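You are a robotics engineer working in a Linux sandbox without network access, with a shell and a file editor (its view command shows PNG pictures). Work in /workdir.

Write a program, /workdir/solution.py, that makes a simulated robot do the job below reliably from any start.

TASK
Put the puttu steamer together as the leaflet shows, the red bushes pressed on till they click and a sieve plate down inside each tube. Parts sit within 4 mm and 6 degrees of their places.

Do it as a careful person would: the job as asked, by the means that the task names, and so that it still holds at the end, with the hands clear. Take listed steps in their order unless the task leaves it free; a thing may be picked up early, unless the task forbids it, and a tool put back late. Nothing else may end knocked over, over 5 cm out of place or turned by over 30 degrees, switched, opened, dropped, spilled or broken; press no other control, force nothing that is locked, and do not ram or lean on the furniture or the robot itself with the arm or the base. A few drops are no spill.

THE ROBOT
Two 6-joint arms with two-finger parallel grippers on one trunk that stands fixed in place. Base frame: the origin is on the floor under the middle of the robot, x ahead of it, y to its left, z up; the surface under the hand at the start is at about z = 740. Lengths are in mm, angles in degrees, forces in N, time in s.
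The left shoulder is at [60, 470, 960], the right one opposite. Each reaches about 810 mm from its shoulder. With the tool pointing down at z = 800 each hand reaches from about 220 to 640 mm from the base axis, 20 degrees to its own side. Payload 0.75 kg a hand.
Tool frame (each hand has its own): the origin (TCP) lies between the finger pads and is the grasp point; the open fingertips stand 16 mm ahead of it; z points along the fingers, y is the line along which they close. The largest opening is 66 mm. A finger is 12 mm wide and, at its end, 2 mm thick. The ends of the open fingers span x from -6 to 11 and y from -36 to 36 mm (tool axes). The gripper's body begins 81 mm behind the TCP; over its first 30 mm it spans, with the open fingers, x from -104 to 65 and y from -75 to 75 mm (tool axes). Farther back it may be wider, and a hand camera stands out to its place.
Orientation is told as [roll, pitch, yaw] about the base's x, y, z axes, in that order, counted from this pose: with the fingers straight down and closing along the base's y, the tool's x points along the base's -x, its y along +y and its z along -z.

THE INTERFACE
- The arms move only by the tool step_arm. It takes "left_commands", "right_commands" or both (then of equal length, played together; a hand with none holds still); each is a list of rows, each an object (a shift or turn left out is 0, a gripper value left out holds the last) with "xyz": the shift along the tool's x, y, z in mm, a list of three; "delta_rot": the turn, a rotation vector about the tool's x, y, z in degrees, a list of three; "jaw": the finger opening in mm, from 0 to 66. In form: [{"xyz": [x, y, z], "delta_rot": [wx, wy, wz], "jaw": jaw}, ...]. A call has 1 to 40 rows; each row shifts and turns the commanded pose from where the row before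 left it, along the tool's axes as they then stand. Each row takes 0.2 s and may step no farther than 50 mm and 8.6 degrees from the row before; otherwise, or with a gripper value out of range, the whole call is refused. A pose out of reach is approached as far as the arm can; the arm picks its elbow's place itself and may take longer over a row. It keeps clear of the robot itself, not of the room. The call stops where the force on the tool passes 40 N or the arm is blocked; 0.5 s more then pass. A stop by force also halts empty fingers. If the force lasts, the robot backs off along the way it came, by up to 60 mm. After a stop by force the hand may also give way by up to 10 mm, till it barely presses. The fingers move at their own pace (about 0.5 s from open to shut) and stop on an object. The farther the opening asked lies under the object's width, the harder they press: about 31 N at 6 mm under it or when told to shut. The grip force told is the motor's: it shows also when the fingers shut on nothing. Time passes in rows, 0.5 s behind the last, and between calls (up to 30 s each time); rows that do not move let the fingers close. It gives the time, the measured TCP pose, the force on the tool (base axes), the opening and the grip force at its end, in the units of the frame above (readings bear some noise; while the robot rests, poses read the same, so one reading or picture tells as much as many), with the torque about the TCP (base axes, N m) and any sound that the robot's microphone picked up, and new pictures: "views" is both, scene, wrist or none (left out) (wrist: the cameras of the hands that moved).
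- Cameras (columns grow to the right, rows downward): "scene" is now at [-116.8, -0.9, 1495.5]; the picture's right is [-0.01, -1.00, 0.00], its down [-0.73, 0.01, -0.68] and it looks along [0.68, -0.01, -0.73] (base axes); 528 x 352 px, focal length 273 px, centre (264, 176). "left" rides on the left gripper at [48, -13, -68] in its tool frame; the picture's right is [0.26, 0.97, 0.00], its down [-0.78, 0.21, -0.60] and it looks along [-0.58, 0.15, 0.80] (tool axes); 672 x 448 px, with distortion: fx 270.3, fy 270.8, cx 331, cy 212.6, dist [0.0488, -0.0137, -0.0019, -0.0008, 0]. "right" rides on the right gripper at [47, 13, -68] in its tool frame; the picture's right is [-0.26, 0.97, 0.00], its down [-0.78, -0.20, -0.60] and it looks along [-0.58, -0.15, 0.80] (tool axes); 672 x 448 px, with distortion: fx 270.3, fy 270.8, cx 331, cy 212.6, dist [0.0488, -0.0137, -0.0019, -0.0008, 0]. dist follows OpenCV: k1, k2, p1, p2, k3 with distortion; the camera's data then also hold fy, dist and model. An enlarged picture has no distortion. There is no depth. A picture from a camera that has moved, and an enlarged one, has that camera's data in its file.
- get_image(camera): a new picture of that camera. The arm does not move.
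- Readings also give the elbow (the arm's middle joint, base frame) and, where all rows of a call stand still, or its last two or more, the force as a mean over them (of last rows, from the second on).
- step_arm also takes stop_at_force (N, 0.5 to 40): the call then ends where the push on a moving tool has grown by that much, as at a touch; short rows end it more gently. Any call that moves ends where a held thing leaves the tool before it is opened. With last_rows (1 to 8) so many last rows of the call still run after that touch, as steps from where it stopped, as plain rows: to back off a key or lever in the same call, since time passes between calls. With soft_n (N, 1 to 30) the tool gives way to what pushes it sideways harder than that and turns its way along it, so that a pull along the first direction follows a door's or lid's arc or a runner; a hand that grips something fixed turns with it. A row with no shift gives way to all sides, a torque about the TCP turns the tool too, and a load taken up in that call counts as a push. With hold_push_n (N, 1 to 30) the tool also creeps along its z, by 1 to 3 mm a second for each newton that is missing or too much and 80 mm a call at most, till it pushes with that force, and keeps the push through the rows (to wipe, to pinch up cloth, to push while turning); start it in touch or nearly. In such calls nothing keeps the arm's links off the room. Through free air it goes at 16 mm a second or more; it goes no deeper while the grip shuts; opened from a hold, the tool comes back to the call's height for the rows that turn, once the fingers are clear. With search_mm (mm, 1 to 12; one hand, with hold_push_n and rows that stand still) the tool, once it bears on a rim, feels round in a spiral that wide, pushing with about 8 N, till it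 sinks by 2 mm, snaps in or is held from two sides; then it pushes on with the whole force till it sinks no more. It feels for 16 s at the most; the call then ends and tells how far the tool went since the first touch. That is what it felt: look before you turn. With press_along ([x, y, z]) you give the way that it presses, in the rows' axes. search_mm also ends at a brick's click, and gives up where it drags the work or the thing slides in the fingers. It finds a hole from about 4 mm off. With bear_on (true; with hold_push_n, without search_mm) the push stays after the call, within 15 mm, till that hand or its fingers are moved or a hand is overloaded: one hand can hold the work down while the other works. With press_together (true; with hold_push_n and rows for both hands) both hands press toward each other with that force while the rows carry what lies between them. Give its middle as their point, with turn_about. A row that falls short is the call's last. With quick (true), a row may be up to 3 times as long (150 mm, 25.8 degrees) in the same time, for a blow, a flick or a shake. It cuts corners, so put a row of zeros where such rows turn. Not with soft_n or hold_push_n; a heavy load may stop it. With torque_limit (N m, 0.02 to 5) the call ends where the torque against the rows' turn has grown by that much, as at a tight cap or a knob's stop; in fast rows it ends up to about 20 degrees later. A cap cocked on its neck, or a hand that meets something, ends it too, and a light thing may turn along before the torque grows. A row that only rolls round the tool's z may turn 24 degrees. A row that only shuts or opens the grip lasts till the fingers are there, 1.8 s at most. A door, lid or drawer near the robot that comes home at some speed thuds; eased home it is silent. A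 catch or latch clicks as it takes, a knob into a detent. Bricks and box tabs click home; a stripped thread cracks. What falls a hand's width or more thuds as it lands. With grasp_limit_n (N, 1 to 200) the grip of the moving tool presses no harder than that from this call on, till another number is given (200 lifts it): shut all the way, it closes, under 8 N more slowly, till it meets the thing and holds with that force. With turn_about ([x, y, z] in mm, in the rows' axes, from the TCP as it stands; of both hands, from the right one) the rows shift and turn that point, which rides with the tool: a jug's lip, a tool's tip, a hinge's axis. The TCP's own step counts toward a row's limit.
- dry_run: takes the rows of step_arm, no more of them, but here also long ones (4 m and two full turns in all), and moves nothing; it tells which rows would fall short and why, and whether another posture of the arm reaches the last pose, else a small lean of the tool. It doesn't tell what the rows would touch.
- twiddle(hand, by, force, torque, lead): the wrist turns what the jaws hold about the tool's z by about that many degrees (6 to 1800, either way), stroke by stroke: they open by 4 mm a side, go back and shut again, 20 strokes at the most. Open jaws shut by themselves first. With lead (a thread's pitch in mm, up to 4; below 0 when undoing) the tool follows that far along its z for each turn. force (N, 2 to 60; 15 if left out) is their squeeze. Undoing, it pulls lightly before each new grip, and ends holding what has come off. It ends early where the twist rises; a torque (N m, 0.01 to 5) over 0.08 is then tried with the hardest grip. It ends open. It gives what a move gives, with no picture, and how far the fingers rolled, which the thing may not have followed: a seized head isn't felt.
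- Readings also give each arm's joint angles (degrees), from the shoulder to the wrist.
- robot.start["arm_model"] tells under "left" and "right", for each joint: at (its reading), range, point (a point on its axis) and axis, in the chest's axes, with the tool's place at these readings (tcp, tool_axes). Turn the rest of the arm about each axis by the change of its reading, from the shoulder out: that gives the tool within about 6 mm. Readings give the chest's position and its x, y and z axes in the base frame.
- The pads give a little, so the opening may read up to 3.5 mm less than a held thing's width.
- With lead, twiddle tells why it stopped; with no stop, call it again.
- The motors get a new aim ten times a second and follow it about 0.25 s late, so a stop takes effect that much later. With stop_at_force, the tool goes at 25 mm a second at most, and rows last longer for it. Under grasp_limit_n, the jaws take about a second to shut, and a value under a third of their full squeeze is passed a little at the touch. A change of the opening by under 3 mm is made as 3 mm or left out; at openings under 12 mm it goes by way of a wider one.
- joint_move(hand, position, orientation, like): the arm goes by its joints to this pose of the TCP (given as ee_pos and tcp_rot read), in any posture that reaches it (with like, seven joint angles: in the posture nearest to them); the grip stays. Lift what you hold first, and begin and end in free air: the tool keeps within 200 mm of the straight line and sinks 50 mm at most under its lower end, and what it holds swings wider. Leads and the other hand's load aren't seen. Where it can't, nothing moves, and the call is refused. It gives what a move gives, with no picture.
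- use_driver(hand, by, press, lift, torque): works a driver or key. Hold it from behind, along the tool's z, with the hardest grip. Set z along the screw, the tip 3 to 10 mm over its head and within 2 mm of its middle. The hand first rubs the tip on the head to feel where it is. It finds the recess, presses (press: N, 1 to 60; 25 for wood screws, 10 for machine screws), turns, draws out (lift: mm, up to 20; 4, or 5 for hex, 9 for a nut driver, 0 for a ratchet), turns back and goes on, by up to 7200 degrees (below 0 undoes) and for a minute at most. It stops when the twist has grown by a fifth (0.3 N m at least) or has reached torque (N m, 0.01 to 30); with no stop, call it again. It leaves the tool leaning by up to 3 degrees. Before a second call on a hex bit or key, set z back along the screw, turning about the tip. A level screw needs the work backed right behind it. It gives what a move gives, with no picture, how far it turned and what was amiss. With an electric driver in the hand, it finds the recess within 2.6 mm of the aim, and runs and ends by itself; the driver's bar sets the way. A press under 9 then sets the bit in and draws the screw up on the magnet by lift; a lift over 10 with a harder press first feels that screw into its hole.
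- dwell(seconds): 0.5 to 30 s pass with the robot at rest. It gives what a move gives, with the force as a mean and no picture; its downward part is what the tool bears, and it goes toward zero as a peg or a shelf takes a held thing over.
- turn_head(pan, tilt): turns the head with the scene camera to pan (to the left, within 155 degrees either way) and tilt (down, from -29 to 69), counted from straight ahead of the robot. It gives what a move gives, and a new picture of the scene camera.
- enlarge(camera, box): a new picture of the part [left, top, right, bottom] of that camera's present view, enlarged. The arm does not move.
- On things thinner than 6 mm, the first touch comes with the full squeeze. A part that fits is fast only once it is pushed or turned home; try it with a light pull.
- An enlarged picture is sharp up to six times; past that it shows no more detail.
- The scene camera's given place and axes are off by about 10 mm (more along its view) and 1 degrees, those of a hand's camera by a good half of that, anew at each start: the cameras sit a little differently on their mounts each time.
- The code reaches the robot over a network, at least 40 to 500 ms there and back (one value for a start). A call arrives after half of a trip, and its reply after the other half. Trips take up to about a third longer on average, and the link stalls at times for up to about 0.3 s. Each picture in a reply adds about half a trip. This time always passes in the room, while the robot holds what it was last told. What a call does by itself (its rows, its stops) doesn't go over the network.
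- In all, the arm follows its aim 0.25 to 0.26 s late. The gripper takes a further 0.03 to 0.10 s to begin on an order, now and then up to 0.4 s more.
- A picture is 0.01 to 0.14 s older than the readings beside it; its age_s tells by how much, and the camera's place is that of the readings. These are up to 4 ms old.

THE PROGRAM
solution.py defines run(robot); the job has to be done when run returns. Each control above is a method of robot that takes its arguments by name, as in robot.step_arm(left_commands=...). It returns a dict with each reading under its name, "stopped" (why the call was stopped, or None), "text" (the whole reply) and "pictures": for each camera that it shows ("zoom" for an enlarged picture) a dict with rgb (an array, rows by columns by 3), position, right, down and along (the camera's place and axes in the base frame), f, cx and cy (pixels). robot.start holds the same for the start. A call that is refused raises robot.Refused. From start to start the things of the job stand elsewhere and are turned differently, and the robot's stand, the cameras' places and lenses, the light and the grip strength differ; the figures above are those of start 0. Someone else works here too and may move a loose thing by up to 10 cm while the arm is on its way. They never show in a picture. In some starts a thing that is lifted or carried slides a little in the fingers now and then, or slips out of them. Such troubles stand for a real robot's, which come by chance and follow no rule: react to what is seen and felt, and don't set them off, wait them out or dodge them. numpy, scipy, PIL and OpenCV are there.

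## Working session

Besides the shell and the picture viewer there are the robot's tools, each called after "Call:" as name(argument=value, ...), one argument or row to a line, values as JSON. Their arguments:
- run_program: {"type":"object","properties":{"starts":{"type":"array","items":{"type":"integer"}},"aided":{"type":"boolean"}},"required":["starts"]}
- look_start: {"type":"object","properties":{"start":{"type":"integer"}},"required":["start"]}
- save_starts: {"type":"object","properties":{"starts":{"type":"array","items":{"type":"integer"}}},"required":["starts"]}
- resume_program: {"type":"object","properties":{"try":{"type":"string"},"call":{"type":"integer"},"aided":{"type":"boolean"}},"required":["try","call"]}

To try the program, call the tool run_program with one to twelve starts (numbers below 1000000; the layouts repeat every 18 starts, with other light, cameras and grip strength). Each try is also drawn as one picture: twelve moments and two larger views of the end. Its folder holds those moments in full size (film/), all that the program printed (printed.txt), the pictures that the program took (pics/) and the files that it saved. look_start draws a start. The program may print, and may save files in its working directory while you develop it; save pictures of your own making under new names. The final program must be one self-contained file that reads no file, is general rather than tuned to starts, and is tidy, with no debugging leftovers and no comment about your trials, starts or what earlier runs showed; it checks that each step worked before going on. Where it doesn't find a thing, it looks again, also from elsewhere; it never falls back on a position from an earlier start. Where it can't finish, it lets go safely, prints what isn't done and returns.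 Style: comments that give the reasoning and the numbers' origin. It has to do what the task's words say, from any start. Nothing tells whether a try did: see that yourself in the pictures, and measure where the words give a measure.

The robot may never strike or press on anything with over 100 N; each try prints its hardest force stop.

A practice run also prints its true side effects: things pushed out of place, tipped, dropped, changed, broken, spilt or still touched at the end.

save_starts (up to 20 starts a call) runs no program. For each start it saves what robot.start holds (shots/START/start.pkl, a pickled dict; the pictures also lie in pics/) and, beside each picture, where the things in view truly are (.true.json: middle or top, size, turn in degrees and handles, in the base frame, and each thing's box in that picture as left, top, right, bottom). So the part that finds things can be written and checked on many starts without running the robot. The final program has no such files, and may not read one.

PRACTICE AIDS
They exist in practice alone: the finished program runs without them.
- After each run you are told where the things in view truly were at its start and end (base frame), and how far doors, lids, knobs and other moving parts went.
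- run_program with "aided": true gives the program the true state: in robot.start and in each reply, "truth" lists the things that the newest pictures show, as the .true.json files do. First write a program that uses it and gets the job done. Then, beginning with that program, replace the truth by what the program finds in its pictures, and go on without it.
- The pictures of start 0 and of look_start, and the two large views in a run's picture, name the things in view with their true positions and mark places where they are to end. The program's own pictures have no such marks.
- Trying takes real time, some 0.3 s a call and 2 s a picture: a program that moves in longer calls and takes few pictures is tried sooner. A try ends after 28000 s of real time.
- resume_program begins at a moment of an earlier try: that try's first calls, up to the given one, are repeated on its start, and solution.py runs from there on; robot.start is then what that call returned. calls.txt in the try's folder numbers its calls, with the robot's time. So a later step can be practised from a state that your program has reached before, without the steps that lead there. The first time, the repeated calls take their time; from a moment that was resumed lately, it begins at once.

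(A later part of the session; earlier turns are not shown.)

```bash
cd /workdir/dev; cat src/30_view.py src/40_scene.py
```

```text
# ------------------------------------------------------------------------------------ pictures

def camera_pose(picture):
    left, _, right = np.linalg.svd(np.transpose([picture[k] for k in ("right", "down", "along")]))
    return pose(picture["position"], left @ right)


class View:
    """A picture with its lens, and the state of the arms when it was taken."""

    BINS = 16
    # Steps of the two cues per px that count as a sure edge.
    FULL_STEP = (0.06, 0.025)

    def __init__(self, picture, camera, joints, jaws):
        self.camera, self.joints, self.jaws = camera, joints, jaws
        self.focal = np.array([picture["f"], picture.get("fy", picture["f"])])
        self.centre = np.array([picture["cx"], picture["cy"]]) - 0.5  # counted from pixel middles
        self.distortion = picture.get("dist")
        self.size = np.array(picture["rgb"].shape[1::-1])
        # Logarithms make both cues blind to exposure and colour cast; the 14 tames dark grain.
        red, green, blue = np.log(
            cv2.GaussianBlur(picture["rgb"].astype(np.float32), (0, 0), 0.8) + 14).transpose(2, 0, 1)
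        self.cues = np.dstack([(red + green + blue) / 3, red - (green + blue) / 2]) / np.float32(
            self.FULL_STEP)
        self.maps = {}

    def project(self, points):
        """Pixels of points that are given in the camera's frame."""
        flat = points[..., :2] / np.maximum(points[..., 2:], 1)
        if self.distortion is not None:
            k1, k2, p1, p2, _ = self.distortion
            square = np.minimum((flat**2).sum(-1, keepdims=True), 2.6)  # beyond lies no picture
            flat = (flat * (1 + k1 * square + k2 * square**2 + 2 * flat @ [[p2], [p1]])
                    + square * (p2, p1))
        return flat * self.focal + self.centre

    def inside(self, pixels):
        return ((pixels > 3) & (pixels < self.size - 4)).all(-1)

    def edge_map(self, cue, direction):
        """For each pixel, how surely (0 to 255) within 2 px of it the cue rises in that direction."""
        if (cue, direction) not in self.maps:
            if cue not in self.maps:
                self.maps[cue] = [cv2.Sobel(self.cues[..., cue], cv2.CV_32F, *order, scale=1 / 8)
                                  for order in ((1, 0), (0, 1))]
            dx, dy = self.maps[cue]
            cos, sin = turn(direction * 360 / self.BINS * Z)[:2, 0].tolist()
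            rise = dx * cos + dy * sin - 1.5 * np.abs(dy * cos - dx * sin)
            spread = cv2.dilate((np.clip(rise, 0, 1) * 255).astype(np.uint8), np.ones((3, 3)))
            self.maps[cue, direction] = cv2.blur(spread, (3, 3))
        return self.maps[cue, direction]

    def edge_maps(self, edges):
        directions = np.round(bearing(edges.normal.T) * self.BINS / 360).astype(int) % self.BINS
        return [self.edge_map(*key) for key in zip(edges.cue.tolist(), directions.tolist())]

    def shift_scores(self, edges, reach):
        """For each shift of the edges by up to reach px, how many of their points meet an edge."""
        size = 2 * reach + 1
        scores = np.zeros((size, size), np.float32)
        for edge_map, (u, v) in zip(self.edge_maps(edges), np.round(edges.pixel).astype(int) - reach):
            window = edge_map[max(v, 0):v + size, max(u, 0):u + size]
            scores[max(-v, 0):, max(-u, 0):][:window.shape[0], :window.shape[1]] += window
        return scores / 255

    def nearest_edges(self, edges, reach):
        """How far along its normal each point's true edge lies, in px, and how sure that is."""
        steps = np.arange(-reach - 1, reach + 2)
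        across = edges.normal[:, ::-1] * (1, -1)
        profile = 0
        for aside in (-1.5, 0, 1.5):
            at = ((edges.pixel + aside * across)[:, None]
                  + steps[:, None] * edges.normal[:, None]).astype(np.float32)
            profile += cv2.remap(self.cues, at, None, cv2.INTER_LINEAR,
                                 borderMode=cv2.BORDER_REPLICATE) / 3
        rows = np.arange(len(edges))
        profile = profile[rows, :, edges.cue]
        # Back from the logarithm, which would draw each edge toward its dark side.
        light = np.exp(profile * self.FULL_STEP[BRIGHT])
        light /= light.mean(1, keepdims=True) * self.FULL_STEP[BRIGHT]
        profile = np.where(edges.cue[:, None] == BRIGHT, light, profile)
        rise = (profile[:, 2:] - profile[:, :-2]) / 2
        peaks = np.where((rise[:, 1:-1] >= rise[:, :-2]) & (rise[:, 1:-1] > rise[:, 2:]),
                         np.maximum(rise[:, 1:-1], 0), 0)
        best = (peaks * np.exp(-2 * (steps[2:-2] / reach) ** 2)).argmax(1)
        before, peak, after = (rise[rows, best + k] for k in range(3))
        offset = steps[2:-2][best] + (before - after) / 2 / np.minimum(before - 2 * peak + after, -1e-6)
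        sure = np.clip(1.5 * peaks[rows, best] - 0.25, 0, 1)
        return np.where(sure > 0, offset, 0), sure


class Edges:
    """The edge points of a shape at a place, as a camera at eye would show them."""

    def __init__(self, shape, place, view, eye):
        to_camera = inverse(eye) @ place
        seen_from = inverse(to_camera)[:3, 3]
        scale = view.focal[0] / np.linalg.norm(seen_from - 40 * Z)
        rows = [(edge_points(edge, seen_from, scale), edge.cue, number)
                for number, patch in enumerate(shape.patches) for edge in patch]
        points, tangents, falls = np.split(np.vstack([row[0] for row in rows]), 3, axis=1)
        self.cue, self.patch = np.repeat([row[1:] for row in rows],
                                         [len(row[0]) for row in rows], axis=0).T
        self.point = carry(place, points)
        self.pixel = view.project(carry(to_camera, points))
        # slope[i] holds how point i's pixel changes with its place in the base frame.
        self.slope = np.stack([view.project(carry(inverse(eye), self.point + 0.1 * axis)) - self.pixel
                               for axis in (X, Y, Z)], axis=2) / 0.1
        along, fall = (np.einsum("nij,nj->ni", self.slope, vectors @ place[:3, :3].T)
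                       for vectors in (tangents, falls))
        normal = unit(along[:, ::-1] * (1, -1))
        self.normal = normal * -np.sign((normal * fall).sum(1, keepdims=True))  # the cue rises
        self.ahead = carry(to_camera, points)[:, 2] > 20

    def __len__(self):
        return len(self.point)

    def only(self, which):
        some = object.__new__(Edges)
        some.__dict__ = {name: values[which] for name, values in vars(self).items()}
        return some

    def twist_slope(self):
        """How each pixel changes with a small shift and a small turn about the base's origin."""
        return np.concatenate([self.slope, np.cross(self.point[:, None], self.slope)], axis=2)


# -------------------------------------------------------------------- what is where, and how surely

class Frame:
    """A pose relative to a parent frame, perhaps through a joint, that is known only roughly.
    Its six errors (three shifts, three turns, in its own axes) are part of the scene's state."""

    def __init__(self, scene, parent, local, spread, joint=None):
        self.parent, self.local, self.joint = parent, local, joint
        self.errors = slice(6 * len(scene.frames), 6 * len(scene.frames) + 6)
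        scene.frames.append(self)
        scene.covariance = np.pad(scene.covariance, (0, 6))
        scene.loosen(self, spread)

    def chain(self, joints=None):
        """The frames from the base to this one, each with its pose."""
        chain = self.parent.chain(joints) if self.parent else []
        above = chain[-1][1] if chain else np.eye(4)
        if self.joint:
            side, number = self.joint
            above = above @ pose(rotation=turn(joints[side][number] * AXES[number]))
        return chain + [(self, above @ self.local)]

    def pose(self, joints=None):
        return self.chain(joints)[-1][1]

    def twists(self, joints, size):
        """How each error of the scene shifts this frame and turns it about the base's origin."""
        twists = np.zeros((6, size))
        for frame, place in self.chain(joints):
            twists[:, frame.errors] = twist_of(place)
        return twists


def twist_of(place):
    axes = place[:3, :3]
    return np.block([[axes, np.radians(np.cross(place[:3, 3], axes.T).T)],
                     [np.zeros((3, 3)), np.radians(axes)]])


class Thing(Frame):
    """A part or the leaflet. Its parent is None on the table, a hand's grip, or what it sits on."""

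    def __init__(self, scene, shape, place, spread):
        super().__init__(scene, None, place, spread)
        self.shape = shape
        scene.things.append(self)


def on_table(shift, yaw=0):
    """The spread of something that stands flat."""
    return shift, shift, 0.2, 0.1, 0.1, yaw


class Scene:
    """One joint estimate of the things' places and of the errors of the arms and cameras: a
    Kalman filter whose measurements are the things' edges in pictures."""

    # What one picture can tell about a thing at best, as the shapes are no more exact than that.
    SHAPE_SPREAD = np.array([0.2, 0.2, 0.3, 0.25, 0.25, 0.25])
    # The readings' errors as the robot's description gives them, laid on the frame before each
    # joint: some mm at the base and the fingers, degrees in the joints and most in the wrist.
    ARM_SPREADS = ((4, 4, 4, 0.1, 0.1, 1.5), (0, 0, 0, 0, 1.5, 0), (0.5, 0.5, 0.5, 0, 1.5, 0),
                   (0.5, 0.5, 0.5, 0, 0, 4), (0, 0, 0, 0, 3, 0), (0, 0, 0, 0, 0, 4),
                   (2, 2, 3, 0, 0, 0))

    def __init__(self, head, mounts):
        self.frames, self.things, self.covariance = [], [], np.zeros((0, 0))
        self.cameras = {"scene": Frame(self, None, head, (6, 6, 10, 1, 1, 1))}
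        self.tools, self.grips = {}, {}
        for side in SIDES:
            frame = Frame(self, None, pose(SHOULDERS[side]), self.ARM_SPREADS[0])
            for number, link in enumerate(LINKS):
                frame = Frame(self, frame, pose(link), self.ARM_SPREADS[number + 1], (side, number))
            self.tools[side] = frame
            self.cameras[side] = Frame(self, frame, mounts[side], (4, 4, 7, 0.6, 0.6, 0.6))
            self.grips[side] = Frame(self, frame, np.eye(4), np.zeros(6))

    def loosen(self, frame, spread):
        """The frame may have moved by about so much."""
        self.covariance[frame.errors, frame.errors] += np.diag(np.square(spread))

    def put(self, frame, parent, local, spread):
        """The frame is known anew, whatever was known of it before."""
        frame.parent, frame.local = parent, local
        self.covariance[frame.errors] = self.covariance[:, frame.errors] = 0
        self.loosen(frame, spread)

    def correct(self, errors):
        for frame in self.frames:
            error = errors[frame.errors]
            frame.local = frame.local @ pose(error[:3], turn(error[3:]))

    def of(self, shape):
        return [thing for thing in self.things if thing.shape is shape]

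    def missing(self):
        """The shapes of which some part is not known to be anywhere."""
        return [shape for shape, count in KIT if len(self.of(shape)) < count]

    def robot_balls(self, side, joints, jaw):
        return arm_balls(side, joints[side], self.tools[side].pose(joints), hand_balls(jaw))

    def hidden(self, joints, jaws, eye, points):
        """Which points lie behind the things, the arms or the deck."""
        with np.errstate(all="ignore"):
            share = (DECK_FRONT + 2 - points[:, 0]) / (eye[0] - points[:, 0])
            hidden = (share > 0) & (share < 1) & (
                points[:, 2] + share * (eye[2] - points[:, 2]) < DECK_TOP + 2)
        for side in SIDES:
            balls = self.robot_balls(side, joints, jaws[side])
            balls[:, 3] = 1.1 * balls[:, 3] + 1  # to close the gaps between them
            outside = np.linalg.norm(balls[:, :3] - eye, axis=1) > balls[:, 3] + 4
            hidden |= behind_balls(balls[outside], points, eye)
        for thing in self.things:
            if thing.shape.skins:
                place = thing.pose(joints)
                radius, top = size_of(thing.shape)
                bound = np.r_[carry(place, top / 2 * Z), np.hypot(radius, top / 2)]
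                near = ~hidden & behind_balls(bound[None], points, eye)
                hidden[near] = behind_skins(thing.shape, carry(inverse(place), points[near]),
                                            carry(inverse(place), eye))
        return hidden

    def sights(self, views, fingers):
        """For each thing in each view: its visible edges, and how the errors move it there."""
        sights, size = [], len(self.covariance)
        for view in views:
            camera = self.cameras[view.camera]
            eye = camera.pose(view.joints)
            shown = []
            for thing in self.things:
                edges = Edges(thing.shape, thing.pose(view.joints), view, eye)
                shown.append((thing, edges.only(edges.ahead & view.inside(edges.pixel))))
            hidden = self.hidden(view.joints, view.jaws, eye[:3, 3],
                                 np.vstack([edges.point for _, edges in shown]))
            masks = np.split(~hidden, np.cumsum([len(edges) for _, edges in shown]))
            shown = [(thing, edges.only(mask)) for (thing, edges), mask in zip(shown, masks)]
            if fingers and view.camera in SIDES:
                tool = self.tools[view.camera]
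                edges = Edges(fingertips(view.jaws[view.camera]), tool.pose(view.joints), view, eye)
                shown.append((tool, edges.only(view.inside(edges.pixel))))
            camera_twists = camera.twists(view.joints, size)
            sights += [(view, frame, edges, frame.twists(view.joints, size) - camera_twists)
                       for frame, edges in shown if len(edges) >= 10]
        return sights

    def match(self, views, fingers):
        """Brings the estimate within a pixel or two of the views, from as far off as its spread
        allows. Each patch is sought over its whole range; the patches are then taken one by one,
        each narrowing the range of the rest. Several are tried as the first."""
        slopes, maps, noises = [], [], []
        for view, _, edges, twists in self.sights(views, fingers):
            for number in np.unique(edges.patch):
                patch = edges.only(edges.patch == number)
                if len(patch) >= 10:
                    slope = patch.twist_slope().mean(0) @ twists
                    spread = np.sqrt(np.diag(slope @ self.covariance @ slope.T).max())
                    found = view.shift_scores(patch, int(min(3.5 * spread + 3, 90)))
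                    slopes.append(slope)
                    # About a third of a patch's points meet some edge by chance.
                    maps.append((found - 0.35 * len(patch)) * min(1, 50 / len(patch)))
                    # An arc or a line tells little along itself.
                    noises.append(np.linalg.inv(patch.normal.T @ patch.normal / len(patch)
                                                + 0.002 * np.eye(2)))
        if not maps:
            return
        gain = self.covariance @ np.vstack(slopes).T
        spreads = np.vstack(slopes) @ gain
        order = list(np.argsort([-scores.max() for scores in maps]))
        tries = [take_in_turn([first] + [n for n in order if n != first], maps, noises, spreads)
                 for first in order[:5]]
        self.correct(gain @ max(tries, key=lambda one: one[0])[1])

    def fit(self, views, search=True, fingers=False, since=None):
        """Takes the views into the estimate. Gives, for each thing, how many of its edge points
        should show and how many of them do. With since, a state from snapshot, all that was
        learned after it is replaced by these views."""
        places, covariance = since or self.snapshot()
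        if search:
            self.match(views, fingers)
        size = len(covariance)
        for reach in (5, 4, 3, 2, 2):
            weight, pull, counts = np.zeros((size, size)), np.zeros(size), {}
            for view, frame, edges, twists in self.sights(views, fingers):
                offset, sure = view.nearest_edges(edges, reach)
                counts[frame] = counts.get(frame, 0) + np.array(
                    [len(edges), (sure * (np.abs(offset) < 1)).sum()])
                slope = np.einsum("ni,nij->nj", edges.normal, edges.twist_slope())
                # Edges are good to half a pixel; those that lie far off belong to something else.
                weighted = slope.T * sure / (1 + (3 * offset / reach) ** 2) ** 2 / 0.5**2
                slack = twist_of(frame.pose(view.joints)) * self.SHAPE_SPREAD
                weighted = np.linalg.solve(np.eye(6) + weighted @ slope @ slack @ slack.T, weighted)
                weight += twists.T @ (weighted @ slope) @ twists
                pull += twists.T @ (weighted @ offset)
            moves = np.array([inverse(old) @ frame.local for old, frame in zip(places, self.frames)])
            moved = np.c_[moves[:, :3, 3], turn_vector(moves[:, :3, :3])].ravel()
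            after = np.linalg.solve(np.eye(size) + covariance @ weight, covariance)
            self.correct(after @ (pull + weight @ moved) - moved)
        self.covariance = (after + after.T) / 2
        return counts

    def snapshot(self):
        return [frame.local for frame in self.frames], self.covariance.copy()

    def scan(self, view, shape, box, step, yaws=None, height=TABLE):
        """Slides a shape over a box (x from, x to, y from, y to) of the table. Gives the best
        places as (share of its edges found, pose), the best first."""
        eye = self.cameras[view.camera].pose(view.joints)
        to_camera, found = inverse(eye), []
        # Over a block of 12 x 12 steps the same edges show, and run the same way.
        offsets = np.array(list(product(np.arange(-5.5, 6) * step, repeat=2))) @ [X, Y]
        blocks = [np.arange(low + 6 * step, high + 6 * step, 12 * step)
                  for low, high in (box[:2], box[2:])]
        for x, y, yaw in product(*blocks, yaws or shape.yaws):
            place = pose((x, y, height), turn(yaw * Z))
            edges = Edges(shape, place, view, eye)
            edges = edges.only(~behind_skins(shape, carry(inverse(place), edges.point),
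                                             carry(inverse(place), eye[:3, 3])))
            if not (edges.ahead.all() and view.inside(edges.pixel).any()):
                continue
            pixels = view.project(carry(to_camera, edges.point)[:, None] + offsets @ eye[:3, :3])
            pixels = np.clip(pixels + 0.5, 0, view.size - 1).astype(int)
            shares = np.mean([edge_map[at[:, 1], at[:, 0]]
                              for edge_map, at in zip(view.edge_maps(edges), pixels)], axis=0) / 255
            found.append((shares.max(), pose(offsets[shares.argmax()]) @ place))
        return sorted(found, key=lambda one: -one[0])


def take_in_turn(order, maps, noises, spreads):
    """Gives each patch in turn its likeliest shift, given those before it. Returns the total
    evidence, and weights w such that spreads @ w are the shifts that all patches then have."""
    total, taken, shifts = 0, [], []
    expected, left = np.zeros(len(spreads)), spreads.copy()
    noise = np.zeros_like(spreads)
    for number in order:
        rows = [2 * number, 2 * number + 1]
        noise[np.ix_(rows, rows)] = noises[number]
        spread = left[np.ix_(rows, rows)] + noises[number]
        (a, b), (_, c) = sharpness = np.linalg.inv(spread)
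        steps = np.arange(len(maps[number])) - len(maps[number]) // 2
        du, dv = steps - expected[rows[0]], steps[:, None] - expected[rows[1]]
        evidence = maps[number] - (a * du**2 + 2 * b * du * dv + c * dv**2) / 2
        v, u = np.unravel_index(evidence.argmax(), evidence.shape)
        # The wider the range, the likelier a match by chance.
        worth = evidence[v, u] - np.log(np.linalg.det(spread) / np.linalg.det(noises[number])) / 2
        if worth > 0:
            gain = left[:, rows] @ sharpness
            expected += gain @ (steps[[u, v]] - expected[rows])
            left -= gain @ left[rows]
            total, taken, shifts = total + worth, taken + rows, shifts + list(steps[[u, v]])
    weights = np.zeros(len(spreads))
    weights[taken] = np.linalg.solve((spreads + noise)[np.ix_(taken, taken)], shifts)
    return total, weights
```

```bash
cd /workdir/dev; cat src/50_plan.py src/60_arm.py
```

```text
# ------------------------------------------------------------------------------- keeping clear

class Obstacles:
    """All that one arm has to keep off, as upright hollow cylinders, boxes and balls."""

    def __init__(self, scene, joints, jaws, side, without=()):
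        rings = [(pose((*shoulder[:2], 0)), 0, 70, DECK_TOP, 990) for shoulder in SHOULDERS.values()]
        # (pose, low corner, high corner): the deck, the table, the trunk and the wall to the right.
        # While a part is missing, it may stand anywhere on the table.
        floor = TABLE + max([size_of(shape)[1] for shape in scene.missing()], default=0)
        boxes = [(np.eye(4), (-400, -650, DECK_TOP - 60), (DECK_FRONT, 650, DECK_TOP)),
                 (np.eye(4), (0, -2000, 0), (2000, 2000, floor)),
                 (np.eye(4), (-400, -280, 0), (20, 280, 2000)),
                 (np.eye(4), (0, -2000, 0), (2000, -650, 2000))]
        for thing in scene.things:
            if thing in without:
                continue
            place = thing.pose(joints)
            rings += [(place @ pose((*at, 0)), *sizes) for at, *sizes in thing.shape.bulk]
            if thing.shape is LEAFLET:
                board = place @ pose(rotation=turn(bearing(BOARD_TOP[::-2]) * Y))
                half, length = BOARD_WIDTH / 2 + 5, np.linalg.norm(BOARD_TOP)
                boxes += [(board, (-5, -half, 0), (60, half, length + 5)),
                          (place, (BOARD_TOP[0] / 2, -half, 0), (BOARD_DEPTH, half, BOARD_TOP[2] / 2))]
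        self.ring_frames, self.box_frames = (np.array([inverse(one[0]) for one in group])
                                             for group in (rings, boxes))
        inner, outer, low, high = np.transpose([ring[1:] for ring in rings])
        inner = np.where(inner > 0, inner, -outer)
        self.ring_low, self.ring_high = np.c_[inner, low][:, None], np.c_[outer, high][:, None]
        self.box_low, self.box_high = (np.array([box[n] for box in boxes])[:, None] for n in (1, 2))
        self.count = len(boxes) + len(rings) + 1
        other = other_side(side)
        self.other_arm = scene.robot_balls(other, joints, jaws[other])

    def gaps(self, balls):
        """The gap between the balls and each obstacle: the deck's first, the other arm's last."""
        in_rings, in_boxes = (balls[:, :3] @ frames[:, :3, :3].transpose(0, 2, 1) + frames[:, None, :3, 3]
                              for frames in (self.ring_frames, self.box_frames))
        in_rings = np.dstack([np.hypot(in_rings[..., 0], in_rings[..., 1]), in_rings[..., 2]])
        gaps = []
        for points, low, high in ((in_boxes, self.box_low, self.box_high),
                                  (in_rings, self.ring_low, self.ring_high)):
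            beyond = np.maximum(low - points, points - high)
            distance = np.linalg.norm(np.maximum(beyond, 0), axis=2) + np.minimum(beyond.max(2), 0)
            gaps.append((distance - balls[:, 3]).min(1))
        between = cdist(balls[:, :3], self.other_arm[:, :3]) - balls[:, 3:] - self.other_arm[:, 3]
        return np.r_[gaps[0], gaps[1], between.min() - 20]  # the robot wants room between its arms


def other_side(side):
    return SIDES[side == "left"]


def outline_balls(shape):
    """Small balls on the outside of a part, in its own frame."""
    return np.array([(*(at + outer * turn(angle * Z)[:2, 0]), height, 1)
                     for at, _, outer, low, high in shape.bulk
                     for angle in np.linspace(0, 360, int(6 + outer / 3), False)
                     for height in np.linspace(low, high, int(2 + (high - low) / 50))])


class Planner:
    """Finds the ways of one arm, with the given opening and load, among the obstacles."""

    def __init__(self, arm, obstacles, jaw, load=None):
        self.arm, self.obstacles = arm, obstacles
        self.hand = hand_balls(jaw) if load is None else np.vstack([hand_balls(jaw), load])

    def gaps(self, tool, slack=0):
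        """The gaps at a tool pose, or None if the joints would pass their ranges plus slack."""
        joints = self.arm.joints_for(tool)
        if not (np.abs(joints - RANGES.mean(1)) < np.ptp(RANGES, axis=1) / 2 + slack).all():
            return None
        side = self.arm.side
        gaps = self.obstacles.gaps(arm_balls(side, joints, tool, self.hand)[:-8])
        if gaps[0] < 60:
            # The robot itself keeps some 15 mm off its deck, and goes by its readings for that.
            as_read = arm_balls(side, joints, read_tool(side, joints), self.hand)[:-8]
            gaps[0] = min(gaps[0], self.obstacles.gaps(as_read)[0] - 12)
        return gaps

    def gaps_over(self, tool, heights):
        """The least gaps at these heights over a tool pose, or None if one is out of range."""
        gaps = []
        for height in heights:
            gaps.append(self.gaps(raised(tool, height)))
            if gaps[-1] is None:
                return None
        return np.min(gaps, axis=0)

    def margins(self, margin):
        """That margin to all but the deck, to which the gap has one already."""
        return np.r_[8, np.full(self.obstacles.count - 1, margin)]

    def clear(self, tool, margin, slack=0):
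        gaps = self.gaps(tool, slack)
        return gaps is not None and (gaps >= margin).all()

    def polar(self, tool):
        """Reach, bearing, height and the tool's angles, about the shoulder. Straight lines in
        these terms are the arm's natural arcs, and keep a held part upright."""
        offset = tool[:3, 3] - SHOULDERS[self.arm.side]
        yaw, tilt, lean = angles_of(tool)
        return np.array([np.hypot(*offset[:2]), bearing(offset), tool[2, 3],
                         wrap(yaw - bearing(offset)), tilt, lean])

    def leg(self, start, end):
        """Tool poses from start to end, both polar, at most 28 mm and 7 degrees apart."""
        reach, swing, rise, yaw, tilt, lean = end - start
        length = np.linalg.norm([reach, np.radians(swing) * max(start[0], end[0]), rise])
        count = int(max(length / 28, np.linalg.norm([swing + yaw, tilt, lean]) / 7)) + 1
        shoulder = SHOULDERS[self.arm.side] * (1, 1, 0)
        return [tool_at(shoulder + turn(swing * Z) @ (reach, 0, height), swing + yaw, tilt, lean)
                for reach, swing, height, yaw, tilt, lean in np.linspace(start, end, count + 1)[1:]]

    def way(self, start, goal, margin):
        """Tool poses that lead from start to goal with margin, or as much as the ends have."""
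        ends = [self.gaps(start, slack=180), self.gaps(goal, slack=5)]
        if ends[1] is None:
            raise Trouble(f"the {self.arm.side} arm cannot reach that pose")
        margins = np.minimum(margin, np.min(ends, axis=0) - 1)
        first, last = self.polar(start), self.polar(goal)
        for stops in self.detours(first, last):
            stops = [first, *stops, last]
            tools = [tool for a, b in zip(stops, stops[1:]) for tool in self.leg(a, b)]
            # Every fourth pose first: most ways that fail, fail over a stretch.
            if all(self.clear(tool, margins, slack=8) for n in (2, 0, 1, 3) for tool in tools[n::4]):
                return tools
        raise Trouble(f"no free way for the {self.arm.side} arm")

    @staticmethod
    def detours(first, last):
        yield []
        low = min(first[2], last[2])
        for height, nearer in product(np.arange(low + 30, 1230, 35), (0, 50, 120)):
            yield [np.r_[end[0] - nearer * (end[0] > 400), end[1], max(end[2], height), end[3:]]
                   for end in (first, last)]
        random = np.random.default_rng(0)
        for _ in range(300):
            yield [first + share * (last - first) + random.normal((-20, 0, 70, 0, 0, 0),
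                                                                  (70, 12, 60, 15, 0, 0))
                   for share in np.sort(random.uniform(-0.2, 1.2, 2)).clip(0, 1)]


# -------------------------------------------------------------------------------------- moving

class Arm:
    """Moves one arm. Its methods take and give true poses, as the scene has them calibrated."""

    # The soft joints follow their commands with friction. Each stays put while its command is
    # within PLAY of it, apart from a droop under the weight; both were read off slow sweeps.
    PLAY = np.array([0.13, 0.85, 0.3, 0.18, 0.2, 0.18])
    DROOP = np.array([0, -1.1, -0.2, 0, -0.3, 0])
    HELD_UP = 3.5  # in free air the closed loop follows within 3 mm

    def __init__(self, body, side):
        self.body, self.side, self.scene = body, side, body.scene
        self.grip = self.scene.grips[side]
        self.aim = None  # the commanded pose in the robot's own terms, where it is known
        self.droop = self.DROOP
        self.held = None

    def tool(self, joints=None):
        joints = self.body.joints[self.side] if joints is None else joints
        return self.scene.tools[self.side].pose({self.side: joints})

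    def joints_for(self, tool):
        """The joint readings at which the tool truly has this pose."""
        joints = wanted = read_joints(self.side, tool)
        for _ in range(3):
            joints = joints + wanted - read_joints(self.side, self.tool(joints))
        return joints

    def planner(self, jaw=None, without=(), loaded=True):
        """A planner for the arm as it is now, with what it holds."""
        body, load = self.body, None
        if self.held and loaded:
            load = outline_balls(self.held.shape)
            load[:, :3] = carry(self.in_hand(), load[:, :3])
        obstacles = Obstacles(self.scene, body.joints, body.jaws, self.side, [self.held, *without])
        return Planner(self, obstacles, body.jaws[self.side] if jaw is None else jaw, load)

    def in_hand(self):
        return self.grip.local @ self.held.local

    def play(self, rows, **options):
        for first in range(0, len(rows), 40):
            reply = self.body.call(self.body.robot.step_arm,
                                   **{f"{self.side}_commands": rows[first:first + 40]}, **options)
            if reply["stopped"] or "out of reach" in reply["text"]:
                self.aim = None
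                raise Trouble(f"the {self.side} arm stopped: {reply['stopped'] or 'out of reach'}")
        return reply

    def anchor(self):
        """Rows count from the commanded pose, which no reading tells; a joint move sets it."""
        joints = self.body.joints[self.side]
        self.aim = read_tool(self.side, joints + self.droop)
        angles = Rotation.from_matrix(self.aim[:3, :3] @ FINGERS_DOWN).as_euler("xyz", True)
        self.body.call(self.body.robot.joint_move, hand=self.side, position=self.aim[:3, 3].tolist(),
                       orientation=angles.tolist(), like=np.insert(joints, 2, 0).tolist())

    def command(self, postures, **options):
        """Commands the joints through these readings."""
        if self.aim is None:
            self.anchor()
        rows = []
        for joints in postures:
            aim = read_tool(self.side, joints + self.droop)
            move = inverse(self.aim) @ aim
            shift, spin = move[:3, 3], turn_vector(move[:3, :3])
            count = int(max(np.linalg.norm(shift) / 32, np.linalg.norm(spin) / 8.4)) + 1
            rows += [{"xyz": (shift @ turn(spin * n / count) / count).tolist(),
                      "delta_rot": (spin / count).tolist()} for n in range(count)]
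            self.aim = aim
        return self.play(rows, **options)

    def travel(self, goal, margin=30):
        tools = self.planner().way(self.tool(), goal, margin)
        self.command([self.joints_for(tool) for tool in tools])

    def track(self, tool, point, gain=0.6):
        """One step in closed loop to a pose nearby: each joint is commanded past its goal by its
        play, and what it then lacks is laid to its droop. Gives how far a point of the tool is off."""
        before, wanted = self.body.joints[self.side], self.joints_for(tool)
        posture = wanted + self.PLAY * np.clip((wanted - before) / 0.1, -1, 1)
        self.command([posture])
        expected = np.clip(before, posture - self.PLAY, posture + self.PLAY)
        self.droop = self.droop + gain * (expected - self.body.joints[self.side])
        trace("track", self, tool, point, before, wanted, posture)
        return carry(self.tool(), point) - carry(tool, point)

    def height_over(self, tool, point):
        return (carry(self.tool(), point) - carry(tool, point))[2]

    def close_in(self, tool, point, gate, within):
        """Lowers the tool till it is gate over a pose, and point within so much of the vertical.
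        Steps that all go down keep the shoulder on one side of its play, where it follows well."""
        height, extra = self.height_over(tool, point), 0
        while extra < 6:
            extra += height <= gate
            height -= 0.4 if extra else np.clip(0.3 * (height - gate), 2, 20)
            error = self.track(raised(tool, height), point)
            if height <= gate and np.hypot(*error[:2]) < within:
                break
        return height

    def sink(self, tool, point, heights):
        """Goes on down through these heights till the tool is held up. Gives the height it has."""
        for height in heights:
            if self.track(raised(tool, height), point, gain=0.3)[2] > self.HELD_UP:
                break
        return self.height_over(tool, point)

    def rise(self, height):
        """Straight up, slowly at first while the joints turn round in their play."""
        start, risen = self.tool(), 0
        while risen < height:
            risen = min(risen + np.clip(risen, 4, 20), height)
            self.track(raised(start, risen), 0 * Z)

    def set_jaw(self, opening, **options):
        self.play([{"jaw": float(opening)}], **options)

    def park(self):
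        """High beside the table, out of the head camera's view and of the other arm's way."""
        goal = tool_at((250, 0.96 * SHOULDERS[self.side][1], 1130), 0, 0)
        if np.linalg.norm(self.tool()[:3, 3] - goal[:3, 3]) > 60:
            self.travel(goal, margin=50)

    def viewpoint(self, target, distance, swing, tilt):
        """The tool pose from which the hand camera has target just beyond the fingertips."""
        tool = tool_at(0 * Z, bearing(target - SHOULDERS[self.side]) + swing, tilt)
        seen = carry(tool @ self.scene.cameras[self.side].local, distance * unit(Z - 0.3 * Y))
        return pose(target - seen) @ tool

    def face(self, points, distance):
        """Goes to where the hand camera has most of these points in sight. Tells if it could."""
        body, planner, options = self.body, self.planner(), []
        for swing, tilt in product(range(-150, 151, 30), range(-30, 41, 14)):
            tool = self.viewpoint(points.mean(0), distance, swing, tilt)
            if planner.clear(tool, 40, slack=-5):
                joints = {**body.joints, self.side: self.joints_for(tool)}
                eye = self.scene.cameras[self.side].pose(joints)[:3, 3]
                hidden = self.scene.hidden(joints, body.jaws, eye, points).mean()
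                way = np.linalg.norm(joints[self.side] - body.joints[self.side])
                options.append((hidden + way / 1000, tool))
        for cost, tool in sorted(options, key=lambda option: option[0])[:3]:
            if cost < 0.75:
                with suppress(Trouble):
                    self.travel(tool, margin=40)
                    return True
        return False


class Body:
    """The robot's latest readings, its arms and its cameras."""

    def __init__(self, robot):
        self.robot = robot
        self.note(robot.start)
        # Table and parts fill the head camera's picture from this tilt.
        reply = self.call(robot.turn_head, pan=0, tilt=45)
        pictures = {**robot.start["pictures"], **reply["pictures"]}
        self.scene = Scene(camera_pose(pictures["scene"]), {
            side: inverse(self.read_pose(robot.start, side)) @ camera_pose(pictures[side])
            for side in SIDES})
        self.lenses = {name: View(picture, name, self.joints, self.jaws)
                       for name, picture in pictures.items()}
        self.arms = {side: Arm(self, side) for side in SIDES}

    @staticmethod
    def read_pose(reply, side):
        rotation = Rotation.from_euler("xyz", reply[f"{side}_tcp_rot"], degrees=True).as_matrix()
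        return pose(reply[f"{side}_ee_pos"], rotation @ FINGERS_DOWN)

    def note(self, reply):
        self.joints = {side: read_joints(side, self.read_pose(reply, side)) for side in SIDES}
        self.jaws = {side: reply[f"{side}_gripper_width"] for side in SIDES}

    def call(self, control, **arguments):
        try:
            reply = control(**arguments)
        except self.robot.Refused as refusal:
            raise Trouble(f"the robot refused: {refusal}") from refusal
        self.note(reply)
        return reply

    def box_around(self, camera, points):
        """The part of a camera's picture that shows these points, at most sixfold enlarged."""
        lens = self.lenses[camera]
        pixels = lens.project(carry(inverse(self.scene.cameras[camera].pose(self.joints)), points))
        half = lens.size / 2 * np.clip((np.ptp(pixels, axis=0) / lens.size).max(), 1 / 6, 1)
        middle = np.clip((pixels.min(0) + pixels.max(0)) / 2, half, lens.size - half)
        return [*(middle - half).tolist(), *(middle + half).tolist()]

    def look(self, **wishes):
        """Views by camera name: of the given points, enlarged, or the whole picture for None."""
        self.call(self.robot.dwell, seconds=0.5)
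        before = self.joints
        pictures = {camera: self.robot.get_image(camera=camera)["pictures"][camera] if points is None
                    else self.robot.enlarge(camera=camera,
                                            box=self.box_around(camera, points))["pictures"]["zoom"]
                    for camera, points in wishes.items()}
        # The arms creep for seconds after a move, so each picture gets readings in between.
        self.call(self.robot.dwell, seconds=0.5)
        shares = np.arange(1, len(pictures) + 1) / (len(pictures) + 3)
        return [View(picture, camera, {side: before[side] + share * (self.joints[side] - before[side])
                                       for side in SIDES}, self.jaws)
                for (camera, picture), share in zip(pictures.items(), shares)]

    def table_view(self):
        """The head camera's picture, pieced together from fourfold enlargements of the table."""
        lens = self.lenses["scene"]
        corners = np.array(list(product(TABLE_BOX[:2], TABLE_BOX[2:], [TABLE])) + [(650, 0, 1000)])
        pixels = lens.project(carry(inverse(self.scene.cameras["scene"].pose()), corners))
        width, height = (lens.size // 4).tolist()
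        top = int(np.clip(pixels[:, 1].min(), 0, height))
        rows = min(int(np.ptp(pixels[:, 1]) / height) + 1, 3)
        tiles = [[self.robot.enlarge(camera="scene", box=[u, v, u + width, v + height])["pictures"]["zoom"]
                  for u in range(0, 4 * width, width)] for v in range(top, top + rows * height, height)]
        whole = np.vstack([np.hstack([tile["rgb"] for tile in row]) for row in tiles])
        return View({**tiles[0][0], "rgb": whole}, "scene", self.joints, self.jaws)
```

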